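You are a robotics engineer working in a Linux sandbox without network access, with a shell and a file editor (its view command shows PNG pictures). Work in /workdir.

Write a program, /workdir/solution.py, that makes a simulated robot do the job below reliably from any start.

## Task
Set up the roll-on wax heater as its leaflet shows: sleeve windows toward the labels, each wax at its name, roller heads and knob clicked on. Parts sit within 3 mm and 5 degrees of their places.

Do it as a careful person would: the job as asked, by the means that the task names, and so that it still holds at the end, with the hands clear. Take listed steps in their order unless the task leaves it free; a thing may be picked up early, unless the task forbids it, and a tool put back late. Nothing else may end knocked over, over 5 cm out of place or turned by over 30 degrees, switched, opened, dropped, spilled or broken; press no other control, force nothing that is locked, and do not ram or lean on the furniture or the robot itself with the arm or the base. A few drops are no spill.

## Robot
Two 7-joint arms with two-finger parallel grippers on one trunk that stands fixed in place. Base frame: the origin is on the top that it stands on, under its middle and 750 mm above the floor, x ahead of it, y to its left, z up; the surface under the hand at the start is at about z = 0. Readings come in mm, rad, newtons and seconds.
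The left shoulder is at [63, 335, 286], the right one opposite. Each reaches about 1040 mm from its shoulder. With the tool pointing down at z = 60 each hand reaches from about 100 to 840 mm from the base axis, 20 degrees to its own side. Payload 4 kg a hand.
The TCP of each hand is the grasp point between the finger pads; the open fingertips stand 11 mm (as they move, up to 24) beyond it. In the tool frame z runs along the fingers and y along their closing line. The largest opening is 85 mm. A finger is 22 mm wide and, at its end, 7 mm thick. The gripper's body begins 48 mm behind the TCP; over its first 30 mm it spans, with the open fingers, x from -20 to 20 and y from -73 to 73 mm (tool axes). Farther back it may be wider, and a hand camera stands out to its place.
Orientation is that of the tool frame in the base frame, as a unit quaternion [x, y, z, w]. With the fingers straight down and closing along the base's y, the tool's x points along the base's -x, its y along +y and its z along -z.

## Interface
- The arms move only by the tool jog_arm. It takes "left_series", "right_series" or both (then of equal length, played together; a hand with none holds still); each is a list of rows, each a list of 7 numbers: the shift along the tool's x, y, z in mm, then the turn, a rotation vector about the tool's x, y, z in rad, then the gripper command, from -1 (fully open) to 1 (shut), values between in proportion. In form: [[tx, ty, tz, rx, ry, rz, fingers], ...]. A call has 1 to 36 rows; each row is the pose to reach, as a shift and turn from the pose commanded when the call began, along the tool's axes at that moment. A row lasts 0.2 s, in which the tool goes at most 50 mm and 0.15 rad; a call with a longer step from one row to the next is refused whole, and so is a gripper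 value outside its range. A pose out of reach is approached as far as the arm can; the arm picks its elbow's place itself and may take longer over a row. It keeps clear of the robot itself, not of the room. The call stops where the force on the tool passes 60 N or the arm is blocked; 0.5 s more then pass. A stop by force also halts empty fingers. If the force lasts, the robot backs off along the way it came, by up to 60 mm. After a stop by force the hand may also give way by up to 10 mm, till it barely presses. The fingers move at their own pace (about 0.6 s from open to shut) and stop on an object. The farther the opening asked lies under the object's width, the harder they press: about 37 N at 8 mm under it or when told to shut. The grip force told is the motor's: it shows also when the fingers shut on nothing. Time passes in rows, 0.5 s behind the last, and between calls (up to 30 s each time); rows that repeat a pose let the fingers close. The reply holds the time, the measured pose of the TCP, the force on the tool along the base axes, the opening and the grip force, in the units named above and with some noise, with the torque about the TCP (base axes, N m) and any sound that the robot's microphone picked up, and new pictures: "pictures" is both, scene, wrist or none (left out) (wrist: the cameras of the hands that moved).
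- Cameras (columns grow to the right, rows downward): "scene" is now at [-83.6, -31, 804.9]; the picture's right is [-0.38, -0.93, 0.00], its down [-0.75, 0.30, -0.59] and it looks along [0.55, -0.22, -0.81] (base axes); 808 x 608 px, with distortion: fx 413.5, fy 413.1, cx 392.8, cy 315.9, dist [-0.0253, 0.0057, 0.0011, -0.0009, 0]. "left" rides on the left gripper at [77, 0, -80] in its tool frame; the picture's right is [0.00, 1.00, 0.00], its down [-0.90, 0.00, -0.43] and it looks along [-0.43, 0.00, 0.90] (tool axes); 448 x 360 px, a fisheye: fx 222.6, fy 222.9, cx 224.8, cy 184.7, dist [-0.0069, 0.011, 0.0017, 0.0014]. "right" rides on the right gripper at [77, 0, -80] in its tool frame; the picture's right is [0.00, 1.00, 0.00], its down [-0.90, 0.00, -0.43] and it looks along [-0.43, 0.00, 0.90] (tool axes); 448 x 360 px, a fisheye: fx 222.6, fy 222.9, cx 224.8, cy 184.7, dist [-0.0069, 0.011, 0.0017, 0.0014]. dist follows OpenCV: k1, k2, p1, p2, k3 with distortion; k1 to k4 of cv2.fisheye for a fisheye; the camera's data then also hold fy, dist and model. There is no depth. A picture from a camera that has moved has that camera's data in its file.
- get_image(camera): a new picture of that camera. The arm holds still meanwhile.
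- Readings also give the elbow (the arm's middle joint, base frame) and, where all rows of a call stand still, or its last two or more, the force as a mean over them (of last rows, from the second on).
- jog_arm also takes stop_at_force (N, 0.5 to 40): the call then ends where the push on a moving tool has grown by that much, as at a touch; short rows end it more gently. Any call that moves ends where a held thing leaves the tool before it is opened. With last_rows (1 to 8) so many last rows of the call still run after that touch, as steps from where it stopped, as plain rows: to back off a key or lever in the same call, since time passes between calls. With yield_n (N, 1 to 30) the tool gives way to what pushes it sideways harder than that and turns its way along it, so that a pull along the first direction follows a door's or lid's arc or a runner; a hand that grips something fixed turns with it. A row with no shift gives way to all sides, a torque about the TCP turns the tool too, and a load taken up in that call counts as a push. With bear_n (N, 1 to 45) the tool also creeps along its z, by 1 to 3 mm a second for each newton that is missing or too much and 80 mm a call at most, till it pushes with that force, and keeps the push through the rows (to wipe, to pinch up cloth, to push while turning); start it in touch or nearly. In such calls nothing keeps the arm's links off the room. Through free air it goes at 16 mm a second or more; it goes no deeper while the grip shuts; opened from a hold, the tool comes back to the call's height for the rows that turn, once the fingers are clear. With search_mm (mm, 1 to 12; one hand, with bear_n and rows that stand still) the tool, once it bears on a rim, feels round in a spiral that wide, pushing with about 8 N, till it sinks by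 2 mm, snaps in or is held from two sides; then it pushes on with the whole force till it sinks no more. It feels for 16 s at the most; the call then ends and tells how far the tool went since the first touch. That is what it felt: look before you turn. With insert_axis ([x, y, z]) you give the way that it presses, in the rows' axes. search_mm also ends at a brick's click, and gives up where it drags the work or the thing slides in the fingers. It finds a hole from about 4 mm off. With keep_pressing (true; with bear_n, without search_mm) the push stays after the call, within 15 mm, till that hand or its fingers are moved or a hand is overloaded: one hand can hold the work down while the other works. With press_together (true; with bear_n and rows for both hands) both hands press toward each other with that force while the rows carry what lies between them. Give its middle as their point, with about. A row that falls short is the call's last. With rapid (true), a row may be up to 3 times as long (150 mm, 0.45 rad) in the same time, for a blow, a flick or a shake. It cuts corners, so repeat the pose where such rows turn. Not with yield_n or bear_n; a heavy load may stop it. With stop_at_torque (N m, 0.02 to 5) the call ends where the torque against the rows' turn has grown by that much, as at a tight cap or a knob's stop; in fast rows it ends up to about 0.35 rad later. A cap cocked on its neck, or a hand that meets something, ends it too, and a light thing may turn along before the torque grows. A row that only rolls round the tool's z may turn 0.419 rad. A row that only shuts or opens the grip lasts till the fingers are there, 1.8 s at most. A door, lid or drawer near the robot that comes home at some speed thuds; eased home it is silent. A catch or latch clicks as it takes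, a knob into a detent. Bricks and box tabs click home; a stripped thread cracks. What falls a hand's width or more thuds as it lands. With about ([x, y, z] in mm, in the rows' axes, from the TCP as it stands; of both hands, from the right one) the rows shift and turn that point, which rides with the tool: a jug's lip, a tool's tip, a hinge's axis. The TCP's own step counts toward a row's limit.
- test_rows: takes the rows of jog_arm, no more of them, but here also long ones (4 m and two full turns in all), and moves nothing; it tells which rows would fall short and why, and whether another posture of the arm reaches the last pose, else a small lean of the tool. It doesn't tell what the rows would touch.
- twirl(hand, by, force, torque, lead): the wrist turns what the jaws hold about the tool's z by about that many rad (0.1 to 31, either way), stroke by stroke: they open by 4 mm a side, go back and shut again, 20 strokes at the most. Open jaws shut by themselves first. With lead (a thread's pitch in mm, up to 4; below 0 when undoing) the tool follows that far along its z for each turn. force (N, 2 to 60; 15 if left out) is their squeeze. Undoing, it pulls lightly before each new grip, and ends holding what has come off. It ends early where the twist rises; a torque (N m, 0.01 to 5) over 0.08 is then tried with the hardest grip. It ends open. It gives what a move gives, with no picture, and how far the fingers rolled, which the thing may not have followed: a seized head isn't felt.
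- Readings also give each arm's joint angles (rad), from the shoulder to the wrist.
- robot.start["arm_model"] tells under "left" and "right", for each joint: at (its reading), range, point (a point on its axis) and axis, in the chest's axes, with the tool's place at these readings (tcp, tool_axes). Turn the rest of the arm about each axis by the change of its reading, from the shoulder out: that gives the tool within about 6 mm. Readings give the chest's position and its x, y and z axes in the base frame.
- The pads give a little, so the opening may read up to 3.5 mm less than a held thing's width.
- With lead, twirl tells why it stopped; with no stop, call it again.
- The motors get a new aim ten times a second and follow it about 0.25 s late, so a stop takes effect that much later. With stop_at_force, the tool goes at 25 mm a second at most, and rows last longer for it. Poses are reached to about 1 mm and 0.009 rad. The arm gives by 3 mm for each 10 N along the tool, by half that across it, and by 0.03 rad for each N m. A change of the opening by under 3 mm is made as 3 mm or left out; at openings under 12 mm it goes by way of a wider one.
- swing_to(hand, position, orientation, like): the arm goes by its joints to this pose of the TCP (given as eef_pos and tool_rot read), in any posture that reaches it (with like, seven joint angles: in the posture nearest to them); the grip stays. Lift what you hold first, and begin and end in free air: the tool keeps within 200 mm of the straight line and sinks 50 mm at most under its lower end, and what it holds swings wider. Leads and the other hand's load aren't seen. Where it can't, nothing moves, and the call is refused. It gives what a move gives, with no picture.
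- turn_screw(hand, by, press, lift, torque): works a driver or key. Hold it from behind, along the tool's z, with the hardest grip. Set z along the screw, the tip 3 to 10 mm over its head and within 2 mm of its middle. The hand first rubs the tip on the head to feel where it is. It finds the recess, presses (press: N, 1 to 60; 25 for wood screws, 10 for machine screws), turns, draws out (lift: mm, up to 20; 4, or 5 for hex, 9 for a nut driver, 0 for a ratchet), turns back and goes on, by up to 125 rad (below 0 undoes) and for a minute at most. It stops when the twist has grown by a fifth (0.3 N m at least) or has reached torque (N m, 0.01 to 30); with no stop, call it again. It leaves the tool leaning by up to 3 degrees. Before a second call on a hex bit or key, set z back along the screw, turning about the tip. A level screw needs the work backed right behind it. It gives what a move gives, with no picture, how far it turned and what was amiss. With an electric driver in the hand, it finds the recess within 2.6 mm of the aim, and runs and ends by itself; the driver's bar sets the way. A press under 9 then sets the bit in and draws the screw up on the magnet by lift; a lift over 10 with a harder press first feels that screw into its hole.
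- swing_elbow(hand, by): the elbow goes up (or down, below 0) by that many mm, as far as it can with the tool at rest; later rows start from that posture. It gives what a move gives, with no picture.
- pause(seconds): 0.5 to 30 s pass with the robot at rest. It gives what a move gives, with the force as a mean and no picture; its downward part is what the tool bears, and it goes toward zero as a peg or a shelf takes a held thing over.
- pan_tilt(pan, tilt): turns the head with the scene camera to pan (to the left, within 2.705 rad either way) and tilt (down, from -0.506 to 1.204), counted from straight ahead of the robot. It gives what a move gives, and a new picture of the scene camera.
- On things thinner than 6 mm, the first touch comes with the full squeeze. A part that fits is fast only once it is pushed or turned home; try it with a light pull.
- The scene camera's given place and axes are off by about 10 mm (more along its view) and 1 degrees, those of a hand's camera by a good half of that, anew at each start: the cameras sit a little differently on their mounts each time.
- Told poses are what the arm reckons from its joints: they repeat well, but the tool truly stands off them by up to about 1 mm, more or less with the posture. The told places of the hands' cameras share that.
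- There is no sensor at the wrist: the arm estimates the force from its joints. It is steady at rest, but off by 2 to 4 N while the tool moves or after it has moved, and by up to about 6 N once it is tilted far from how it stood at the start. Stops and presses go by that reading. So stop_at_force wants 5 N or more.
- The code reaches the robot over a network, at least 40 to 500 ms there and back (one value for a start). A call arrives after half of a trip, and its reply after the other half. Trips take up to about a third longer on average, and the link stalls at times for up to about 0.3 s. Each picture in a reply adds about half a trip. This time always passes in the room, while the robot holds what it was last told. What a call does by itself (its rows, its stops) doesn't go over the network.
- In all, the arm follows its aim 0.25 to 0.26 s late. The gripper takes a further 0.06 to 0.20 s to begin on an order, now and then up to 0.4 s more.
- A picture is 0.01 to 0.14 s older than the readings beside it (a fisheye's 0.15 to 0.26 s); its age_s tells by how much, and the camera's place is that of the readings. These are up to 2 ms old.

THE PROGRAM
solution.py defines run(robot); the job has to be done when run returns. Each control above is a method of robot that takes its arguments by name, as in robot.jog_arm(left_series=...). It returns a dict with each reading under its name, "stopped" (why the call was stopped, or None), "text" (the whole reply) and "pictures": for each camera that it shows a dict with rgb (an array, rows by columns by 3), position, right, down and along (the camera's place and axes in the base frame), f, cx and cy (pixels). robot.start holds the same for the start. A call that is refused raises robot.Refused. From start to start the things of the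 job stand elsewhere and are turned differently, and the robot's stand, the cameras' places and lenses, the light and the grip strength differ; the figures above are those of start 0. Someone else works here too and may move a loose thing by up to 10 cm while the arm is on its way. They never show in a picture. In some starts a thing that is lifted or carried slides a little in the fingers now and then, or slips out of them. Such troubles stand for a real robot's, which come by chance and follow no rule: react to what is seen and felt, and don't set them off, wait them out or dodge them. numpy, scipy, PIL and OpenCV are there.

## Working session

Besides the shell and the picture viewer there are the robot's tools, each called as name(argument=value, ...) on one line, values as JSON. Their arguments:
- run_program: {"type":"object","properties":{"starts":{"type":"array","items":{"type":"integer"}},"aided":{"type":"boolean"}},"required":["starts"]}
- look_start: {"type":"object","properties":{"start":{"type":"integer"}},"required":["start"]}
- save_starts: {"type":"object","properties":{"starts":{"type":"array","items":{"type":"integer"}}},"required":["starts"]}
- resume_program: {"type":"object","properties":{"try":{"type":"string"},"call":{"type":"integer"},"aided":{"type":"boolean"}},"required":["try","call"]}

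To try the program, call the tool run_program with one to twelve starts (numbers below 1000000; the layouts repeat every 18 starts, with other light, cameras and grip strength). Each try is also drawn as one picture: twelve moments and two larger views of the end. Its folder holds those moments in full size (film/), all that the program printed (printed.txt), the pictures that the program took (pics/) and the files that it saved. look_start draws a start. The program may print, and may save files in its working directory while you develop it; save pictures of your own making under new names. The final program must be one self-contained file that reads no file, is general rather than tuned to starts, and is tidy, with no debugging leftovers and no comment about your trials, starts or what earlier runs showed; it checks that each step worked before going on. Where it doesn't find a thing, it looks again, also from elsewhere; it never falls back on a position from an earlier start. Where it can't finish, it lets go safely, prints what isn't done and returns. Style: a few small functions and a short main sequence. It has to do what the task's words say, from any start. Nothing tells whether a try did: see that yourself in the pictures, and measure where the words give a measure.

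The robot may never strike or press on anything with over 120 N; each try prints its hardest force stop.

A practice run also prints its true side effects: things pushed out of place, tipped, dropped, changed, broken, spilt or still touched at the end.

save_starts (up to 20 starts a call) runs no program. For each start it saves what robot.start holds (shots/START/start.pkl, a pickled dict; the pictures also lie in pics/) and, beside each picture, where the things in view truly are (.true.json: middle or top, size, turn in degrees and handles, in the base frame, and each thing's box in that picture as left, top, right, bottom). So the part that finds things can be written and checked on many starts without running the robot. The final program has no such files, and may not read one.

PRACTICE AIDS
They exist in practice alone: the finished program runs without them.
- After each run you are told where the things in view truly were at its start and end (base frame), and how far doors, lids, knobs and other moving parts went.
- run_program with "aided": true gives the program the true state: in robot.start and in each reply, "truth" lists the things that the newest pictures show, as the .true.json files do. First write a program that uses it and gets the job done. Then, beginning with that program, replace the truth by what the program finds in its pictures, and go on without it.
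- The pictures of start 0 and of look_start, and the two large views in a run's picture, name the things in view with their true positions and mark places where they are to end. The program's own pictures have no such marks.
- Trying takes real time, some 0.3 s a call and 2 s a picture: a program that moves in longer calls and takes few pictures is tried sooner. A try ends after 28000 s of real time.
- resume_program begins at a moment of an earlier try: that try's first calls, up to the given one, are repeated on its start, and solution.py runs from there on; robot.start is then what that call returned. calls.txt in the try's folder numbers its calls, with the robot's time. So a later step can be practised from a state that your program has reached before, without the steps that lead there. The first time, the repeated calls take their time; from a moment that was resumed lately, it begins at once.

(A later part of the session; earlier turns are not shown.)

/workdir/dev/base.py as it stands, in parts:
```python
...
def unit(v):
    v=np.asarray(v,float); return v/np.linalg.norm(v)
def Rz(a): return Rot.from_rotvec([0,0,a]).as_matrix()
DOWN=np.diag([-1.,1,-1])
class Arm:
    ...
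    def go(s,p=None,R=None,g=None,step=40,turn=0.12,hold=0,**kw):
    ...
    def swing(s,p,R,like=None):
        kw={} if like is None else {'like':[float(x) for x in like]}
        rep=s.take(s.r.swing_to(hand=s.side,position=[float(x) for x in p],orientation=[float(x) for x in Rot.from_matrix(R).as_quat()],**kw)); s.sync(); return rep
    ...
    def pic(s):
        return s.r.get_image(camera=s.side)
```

View /workdir/tmp/a.png

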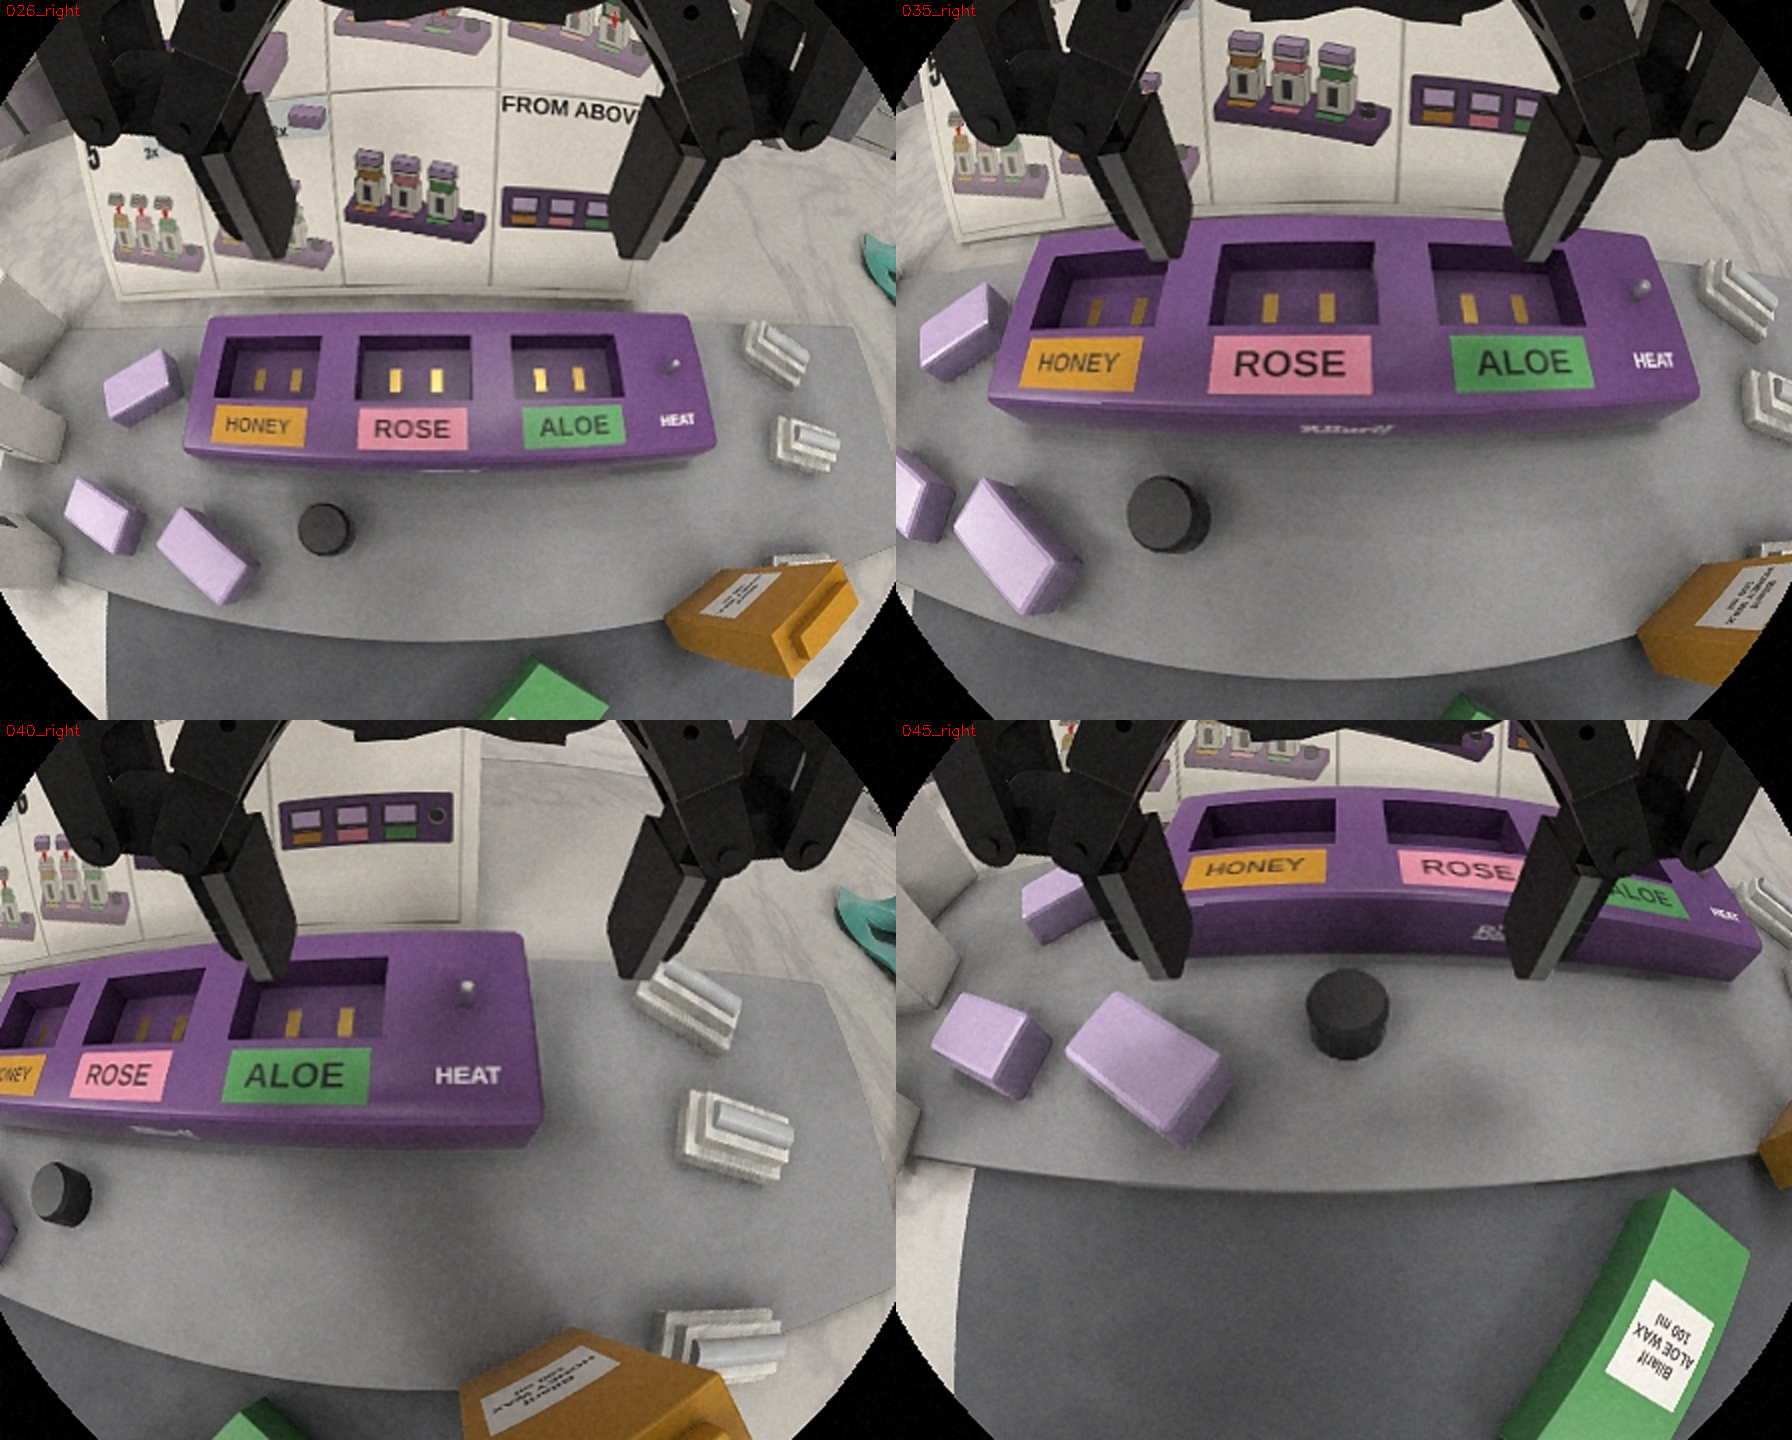

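View /workdir/tmp/b.png

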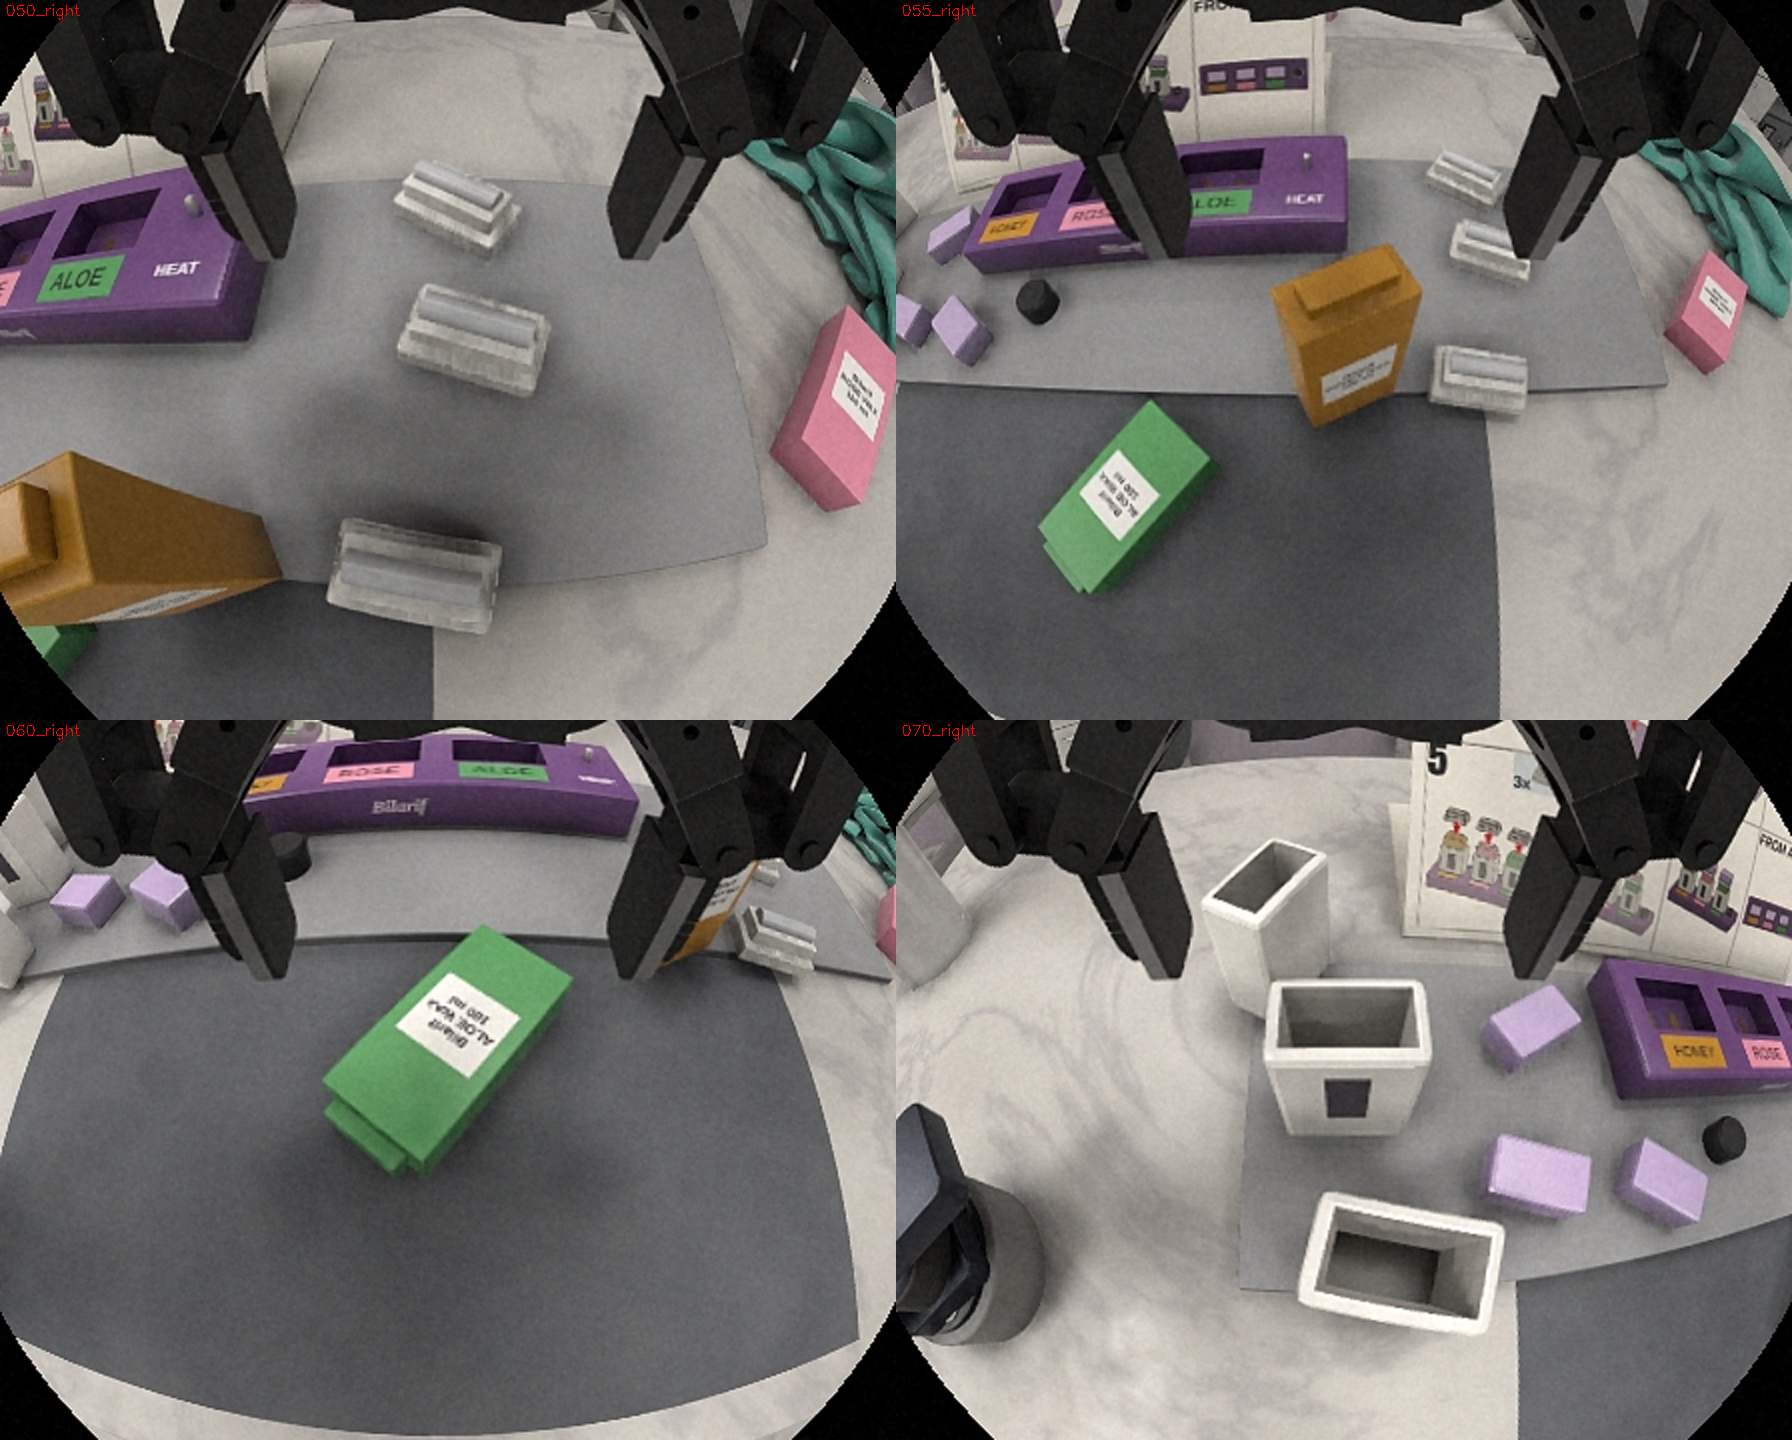

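View /workdir/tmp/c.png

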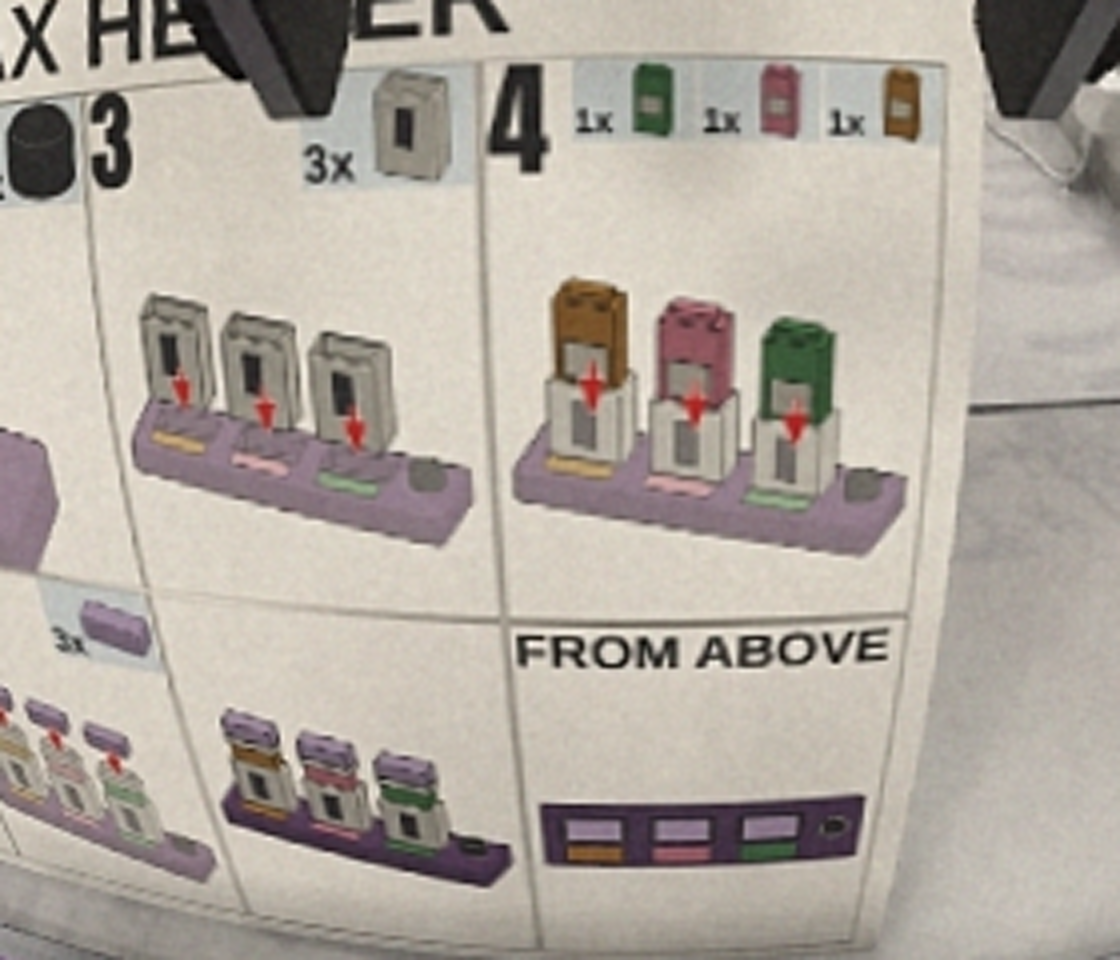

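View /workdir/runs/003_start0/film.png

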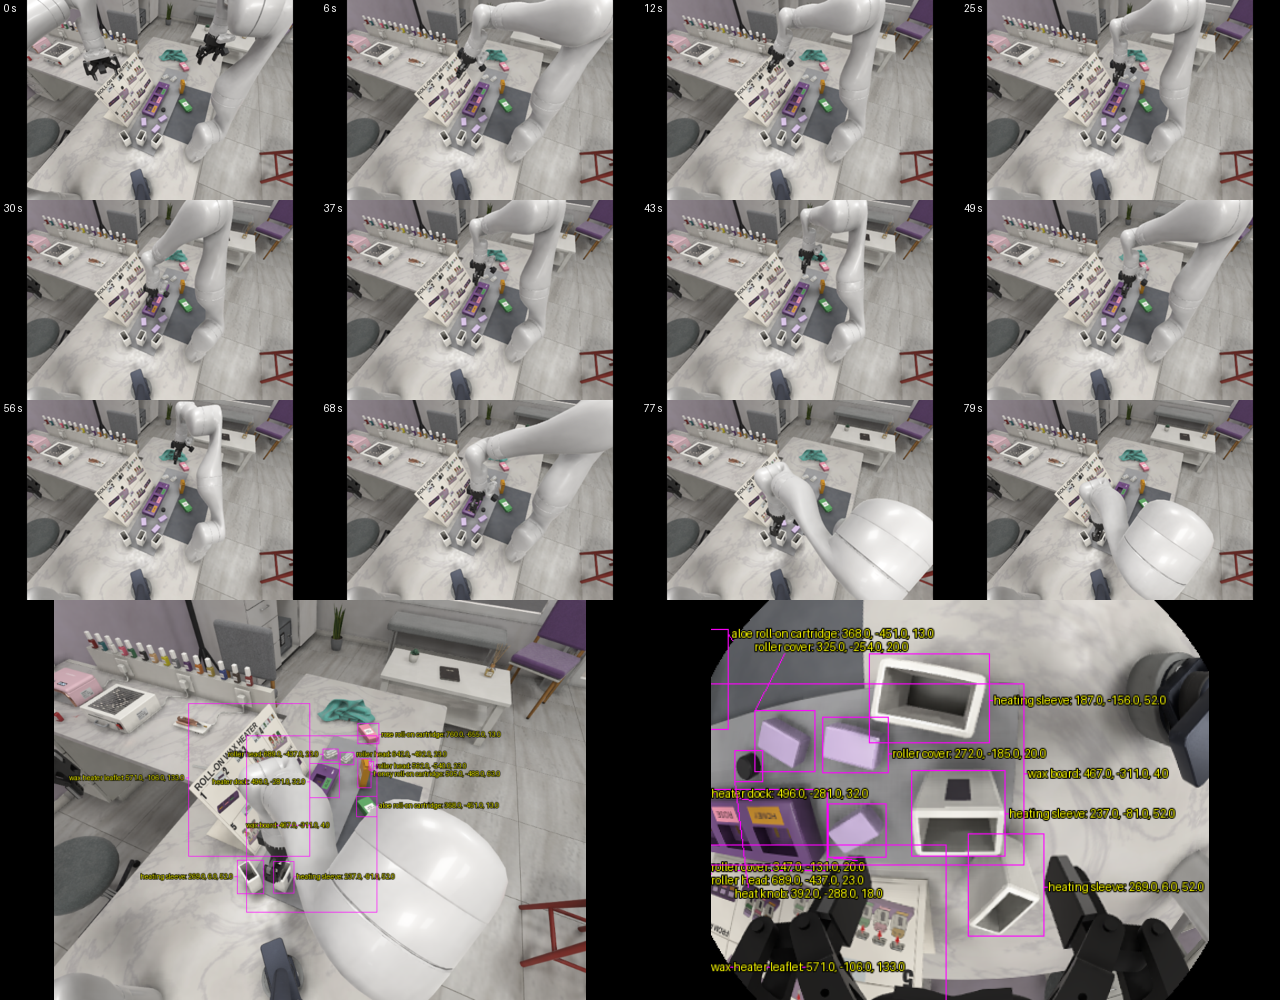

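```bash
cd /workdir; cat >> dev/base.py <<'EOF'

def wrist_state(side,p,R):
    S=np.array([60,330*(1 if side=='left' else -1),286.]); z=R[:,2]
    W=p-309.5*z; d=np.linalg.norm(W-S); e=(W-S)/d
    up=unit(np.array([0,0,1.])-e*e[2]); a=(421**2-314.5**2+d*d)/(2*d)
    E=S+e*a+up*np.sqrt(max(421**2-a*a,0)); f=unit(W-E)
    return d,np.arccos(f@z),np.arctan2(f@R[:,1],f@R[:,0])
def like(side,p,R):
    d,q6,q7=wrist_state(side,p,R); s=1 if side=='left' else -1
    W=p-309.5*R[:,2]; az=np.arctan2(W[1]-330*s,W[0]-60)
    return [-s*az,0.4,0,1.6,0,q6,q7*s*Q7]
Q7=1
EOF
python3 - <<'EOF'
exec(open('dev/base.py').read())
for s in range(18):
    st=pickle.load(open(f'shots/{s}/start.pkl','rb'))
    for side in ('left','right'):
        p=np.array(st[side+'_eef_pos']); R=Rot.from_quat(st[side+'_tool_rot']).as_matrix()
        if s in(0,1,10,14): print(s,side,np.round(wrist_state(side,p,R),2),st[side+'_joint angles'], np.round(like(side,p,R),2), st[side+'_tool_rot'])
print(wrist_state('right',np.array([486.3,-291.1,189.5]),Rz(np.radians(45))@DOWN))
EOF
```

```text
0 left [650.7    1.64  -2.44] [0.565, 0.532, -0.265, 0.972, 0.134, 1.651, 2.358] [ 0.7   0.4   0.    1.6   0.    1.64 -2.44] [0.0, 1.0, 0.0, 0.0]
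0 right [543.26   1.48  -2.61] [-0.141, 0.164, 0.475, 1.511, -0.075, 1.485, -2.525] [-0.53  0.4   0.    1.6   0.    1.48  2.61] [0.0, 1.0, 0.0, 0.0]
1 left [699.39   1.66  -2.44] [0.635, 0.857, -0.236, 0.627, 0.178, 1.67, 2.368] [ 0.7   0.4   0.    1.6   0.    1.66 -2.44] [0.0, 1.0, 0.0, -0.001]
1 right [487.64   1.24  -2.89] [0.754, 0.421, 1.436, 1.744, -0.426, 1.358, -2.377] [-0.25  0.4   0.    1.6   0.    1.24  2.89] [0.0, 1.0, 0.0, 0.0]
10 left [554.23   1.29   2.46] [-0.532, 0.4, 0.225, 1.457, -0.091, 1.295, -2.375] [-0.68  0.4   0.    1.6   0.    1.29  2.46] [0.0, 1.0, 0.0, 0.0]
10 right [585.76   1.38   2.26] [0.909, 0.445, 0.056, 1.314, -0.023, 1.382, 2.286] [ 0.88  0.4   0.    1.6   0.    1.38 -2.26] [0.001, 1.0, 0.0, 0.0]
14 left [505.64   1.25   2.63] [-0.049, 0.26, 0.602, 1.663, -0.154, 1.265, -2.461] [-0.51  0.4   0.    1.6   0.    1.25  2.63] [0.0, 1.0, 0.0, 0.001]
14 right [565.83   1.28   2.27] [0.862, 0.461, -0.012, 1.403, 0.007, 1.279, 2.269] [ 0.87  0.4   0.    1.6   0.    1.28 -2.27] [-0.001, 1.0, -0.001, 0.0]
(np.float64(478.1358593538033), np.float64(0.9849614576521097), np.float64(-2.447192772541122))
```

```bash
cd /workdir; sed -i 's/^Q7=1/Q7=-1/' dev/base.py; cat >> dev/base.py <<'EOF'

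def goto(A,p,R,**kw):
    p=np.array(p,float)
    qa=wrist_state(A.side,A.cp,A.cR)[2]; qb=wrist_state(A.side,p,R)[2]
    if abs(qa-qb)>2.0:
        Ra=A.cR@Rz(qa); Rb=R@Rz(qb)
        Rm=Ra@Rot.from_rotvec(Rot.from_matrix(Ra.T@Rb).as_rotvec()/2).as_matrix()@Rz(-(qa+qb)/2)
        A.go((A.cp+p)/2,Rm)
    return A.go(p,R,**kw)
def tool(yaw,tx=0,ty=0):
    return Rz(np.radians(yaw))@DOWN@Rot.from_rotvec(np.radians([tx,ty,0])).as_matrix()
def aim(target,R,dist):
    return np.array(target,float)-R@(np.array([77,0,-80.])+dist*np.array([-.43,0,.903]))
LOG=[]
def snap(A,tag):
    r=A.pic(); LOG.append((tag,A.side,r)); print(tag,A.p.round(),A.q.round(2),np.round(wrist_state(A.side,A.p,A.R),2)); pickle.dump(LOG,open('log.pkl','wb')); return r
EOF
cat > dev/e2.py <<'EOF'
def run(robot):
    A=Arm(robot,'right'); L=Arm(robot,'left')
    R=tool(90); p=np.array([330,250,380.]); print(wrist_state('left',p,R))
    L.swing(p,R,like('left',p,R)); snap(L,'l0')
    for yaw,t,d,ty in [(180,[20,0,100],330,-10),(200,[20,0,100],300,-25),(240,[20,0,60],330,-10),(270,[20,0,100],300,-20)]:
        R=tool(yaw,0,ty); p=aim(t,R,d); print(p,wrist_state('left',p,R))
        goto(L,p,R); snap(L,'mast')
    goto(L,[330,400,380],tool(180))
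    R=tool(90); p=np.array([430,-400,330.])
    A.swing(p,R,like('right',p,R)); snap(A,'r0')
    D=np.array([496,-281,43.]); ex=unit([1,-1,0])
    for yaw,u,d,tx,ty in [(135,0,260,0,0),(135,-90,170,0,10),(135,100,170,0,0),(90,100,160,0,0),(60,0,200,0,15),(60,-80,160,0,0),(180,-80,170,0,0),(180,80,170,15,0),(225,0,240,0,0),(225,110,150,0,0),(270,110,160,0,0),(280,0,240,0,-10)]:
        R=tool(yaw,tx,ty); p=aim(D+ex*u,R,d); print(p.round())
        A.go([A.cp[0],A.cp[1],max(A.cp[2],200)]); goto(A,[p[0],p[1],max(p[2],200)],R); A.go(p); snap(A,'dock')
    for tag,t,views in [('head',[642,-492,25],[(27+180,120,0),(117,120,0),(117,130,25),(27+180,130,-25),(60,120,0)]),
                        ('honey',[505,-488,100],[(71,130,0),(161,130,0),(251,150,-15)]),
                        ('aloe',[368,-451,13],[(96,140,20),(186,140,0),(276-10,150,0)]),
                        ('knob',[392,-288,20],[(135,125,0),(225,125,0)]),
                        ('cover',[325,-254,25],[(103,125,0),(193,125,0)]),
                        ('sleeve',[237,-81,80],[(135,140,0),(90,140,20),(180,140,0),(225,150,10)])]:
        for yaw,d,ty in views:
            R=tool(yaw,0,ty); p=aim(t,R,d); p[2]=max(p[2],t[2]+55); print(p.round())
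            A.go([A.cp[0],A.cp[1],max(A.cp[2],170)]); goto(A,[p[0],p[1],max(p[2],170)],R); A.go(p); snap(A,tag)
    A.go([A.cp[0],A.cp[1],250]); goto(A,[400,-450,250],tool(135))
    for g in (-0.5,0,0.3,0.6,1):
        A.go(g=g,hold=3); print(g,A.gap); snap(A,'fingers')
EOF
cat dev/base.py dev/e2.py > solution.py
```

```text
(no output)
```

run_program(starts=[0], aided=true)

```text
start 0: the program ran to its end; ended at 239 s after 159 calls; force stops 0; side effects: none; picture: runs/004_start0/film.png
truly, at the start (base frame, mm): heater dock middle [496.0, -281.0, 32.0], turned -45.0 degrees; heating sleeve middle [187.0, -156.0, 52.0], turned 122.0 degrees; honey roll-on cartridge middle [505.0, -488.0, 63.0], turned -19.0 degrees; roller cover middle [325.0, -254.0, 20.0], turned 103.0 degrees; heating sleeve middle [237.0, -81.0, 52.0], turned -45.0 degrees; rose roll-on cartridge middle [760.0, -655.0, 13.0], turned -91.0 degrees; roller cover middle [272.0, -185.0, 20.0], turned -62.0 degrees; heating sleeve middle [269.0, 6.0, 52.0], turned -165.0 degrees; aloe roll-on cartridge middle [368.0, -451.0, 13.0], turned -84.0 degrees; roller cover middle [347.0, -131.0, 20.0], turned -16.0 degrees; roller head middle [562.0, -540.0, 23.0], turned -55.0 degrees; roller head middle [642.0, -492.0, 23.0], turned -63.0 degrees; roller head middle [689.0, -437.0, 23.0], turned -79.0 degrees; heat knob middle [392.0, -288.0, 18.0], turned 68.0 degrees; wax heater leaflet middle [571.0, -106.0, 133.0], turned -46.0 degrees; wax board middle [467.0, -311.0, 4.0], turned -45.0 degrees
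truly, at the end (base frame, mm): heater dock middle [496.0, -281.0, 32.0], turned -45.0 degrees; heating sleeve middle [187.0, -156.0, 52.0], turned 122.0 degrees; honey roll-on cartridge middle [505.0, -488.0, 63.0], turned -19.0 degrees; roller cover middle [325.0, -254.0, 20.0], turned 103.0 degrees; heating sleeve middle [237.0, -81.0, 52.0], turned -45.0 degrees; rose roll-on cartridge middle [760.0, -655.0, 13.0], turned -91.0 degrees; roller cover middle [272.0, -185.0, 20.0], turned -62.0 degrees; heating sleeve middle [269.0, 6.0, 52.0], turned -165.0 degrees; aloe roll-on cartridge middle [368.0, -451.0, 13.0], turned -84.0 degrees; roller cover middle [347.0, -131.0, 20.0], turned -16.0 degrees; roller head middle [562.0, -540.0, 23.0], turned -55.0 degrees; roller head middle [642.0, -492.0, 23.0], turned -63.0 degrees; roller head middle [689.0, -437.0, 23.0], turned -79.0 degrees; heat knob middle [392.0, -288.0, 18.0], turned 68.0 degrees; wax board middle [467.0, -311.0, 4.0], turned -45.0 degrees; wax heater leaflet middle [571.0, -106.0, 133.0], turned -46.0 degrees
d [ 626. -461.   80.] [ 0.14  0.77  0.28  1.63  0.34  0.56 -1.33] [512.67   0.64  -1.59]
[ 639. -494.   80.]
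head [ 639. -493.   80.] [-0.19  1.23 -0.16  0.55  0.38  1.73  0.57] [7.0738e+02 1.7100e+00 6.1000e-01]
[ 655. -470.   80.]
head [ 655. -470.   80.] [-0.16  0.92  0.15  1.15 -0.14  1.08 -1.77] [620.37   1.07  -1.86]
[ 512. -468.  155.]
honey [ 513. -468.  154.] [-0.22  0.54  0.12  1.65 -0.08  0.96 -1.54] [506.11   0.95  -1.6 ]
[ 485. -481.  155.]
honey [ 486. -481.  155.] [-0.55  0.52 -0.3   1.71  0.19  0.94 -0.16] [4.8625e+02 9.2000e-01 1.0000e-02]
[ 506. -486.  157.]
honey [ 507. -486.  157.] [-0.53  0.64 -0.57  1.62  0.64  1.13  0.96] [509.13   1.01   1.24]
[ 365. -420.   68.]
aloe [ 366. -419.   67.] [ 0.14  0.49  0.13  2.34  0.78  0.4  -2.24] [304.31   0.45  -2.35]
[ 351. -453.   68.]
aloe [ 352. -453.   68.] [-0.58  0.48 -0.22  2.24  0.23  0.45  0.28] [331.02   0.43   0.52]
[ 367. -463.   68.]
aloe [ 367. -463.   67.] [-0.73  0.53 -0.42  2.18  0.43  0.51  1.48] [347.79   0.46   1.91]
[ 376. -272.   75.]
knob [ 376. -271.   76.] [ 0.03  0.46 -0.2   2.22  0.18  0.48 -1.15] [337.09   0.47  -0.96]
[ 376. -304.   75.]
knob [ 376. -304.   75.] [-0.24  0.48 -0.41  2.23  0.4   0.5   0.29] [332.74   0.46   0.7 ]
[ 320. -231.   80.]
cover [ 320. -231.   80.] [ 0.19  0.39 -0.22  2.35  0.2   0.42 -1.92] [298.1    0.41  -1.7 ]
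[ 302. -259.   80.]
cover [ 302. -259.   80.] [ 0.02  0.36 -0.32  2.42  0.29  0.39 -0.36] [ 2.7377e+02  3.7000e-01 -4.0000e-02]
[225. -69. 135.]
sleeve [226. -70. 136.] [ 0.83  0.28 -0.2   2.19  0.08  0.68 -1.87] [347.41   0.67  -1.78]
[237. -49. 135.]
sleeve [238. -49. 136.] [ 1.13  0.51 -0.01  1.86  0.17  1.09 -2.81] [447.37   1.09  -2.81]
[220. -81. 135.]
sleeve [221. -81. 136.] [ 0.72  0.27 -0.33  2.22  0.14  0.66 -1.14] [336.02   0.66  -1.  ]
[221. -97. 135.]
sleeve [223. -97. 136.] [ 0.62  0.16 -0.41  2.4   0.25  0.43 -0.46] [279.42   0.42  -0.29]
-0.5 64.0
fingers [ 400. -451.  250.] [-0.13  0.19  0.26  1.85 -0.06  1.11 -0.37] [ 4.5287e+02  1.1100e+00 -4.4000e-01]
0 42.0
fingers [ 400. -451.  250.] [-0.13  0.19  0.26  1.85 -0.06  1.11 -0.37] [ 4.5287e+02  1.1100e+00 -4.4000e-01]
0.3 30.0
fingers [ 400. -451.  250.] [-0.13  0.19  0.26  1.85 -0.06  1.11 -0.37] [ 4.5287e+02  1.1100e+00 -4.4000e-01]
0.6 17.2
fingers [ 400. -450.  250.] [-0.13  0.19  0.26  1.85 -0.06  1.11 -0.37] [ 4.5279e+02  1.1100e+00 -4.4000e-01]
1 0.0
fingers [ 400. -450.  250.] [-0.13  0.19  0.26  1.85 -0.06  1.11 -0.37] [ 4.5279e+02  1.1100e+00 -4.4000e-01]
```

```bash
cd /workdir; python3 - <<'EOF'
import pickle,cv2,numpy as np
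L=pickle.load(open('runs/004_start0/log.pkl','rb'))
print([(i,t) for i,(t,s,r) in enumerate(L)])
def m(idx,cols,sc,out):
    ims=[]
    for i in idx:
        im=cv2.resize(L[i][2]['pictures'][L[i][1]]['rgb'][::-1,::-1,::-1],None,fx=sc,fy=sc,interpolation=cv2.INTER_CUBIC); cv2.putText(im,str(i),(5,20),0,.7,(0,0,255),2); ims.append(im)
    while len(ims)%cols: ims.append(ims[0]*0)
    cv2.imwrite(out,np.vstack([np.hstack(ims[i:i+cols]) for i in range(0,len(ims),cols)]))
m([1,2,3,4,len(L)-5,len(L)-4,len(L)-3,len(L)-1],4,1,'tmp/a.png')
ims=[]
for i in [18,19,20,21,23,24,26,29,31,33,34,35]:
    im=L[i][2]['pictures'][L[i][1]]['rgb'][::-1,::-1,::-1][100:250,140:310]
    im=cv2.resize(im,None,fx=2.6,fy=2.6,interpolation=cv2.INTER_CUBIC); cv2.putText(im,str(i),(5,20),0,.7,(0,0,255),2); ims.append(im)
cv2.imwrite('tmp/b.png',np.vstack([np.hstack(ims[i:i+4]) for i in range(0,12,4)]))
EOF
```

```text
[(0, 'l0'), (1, 'mast'), (2, 'mast'), (3, 'mast'), (4, 'mast'), (5, 'r0'), (6, 'dock'), (7, 'dock'), (8, 'dock'), (9, 'dock'), (10, 'dock'), (11, 'dock'), (12, 'dock'), (13, 'dock'), (14, 'dock'), (15, 'dock'), (16, 'dock'), (17, 'dock'), (18, 'head'), (19, 'head'), (20, 'head'), (21, 'head'), (22, 'head'), (23, 'honey'), (24, 'honey'), (25, 'honey'), (26, 'aloe'), (27, 'aloe'), (28, 'aloe'), (29, 'knob'), (30, 'knob'), (31, 'cover'), (32, 'cover'), (33, 'sleeve'), (34, 'sleeve'), (35, 'sleeve'), (36, 'sleeve'), (37, 'fingers'), (38, 'fingers'), (39, 'fingers'), (40, 'fingers'), (41, 'fingers')]
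```

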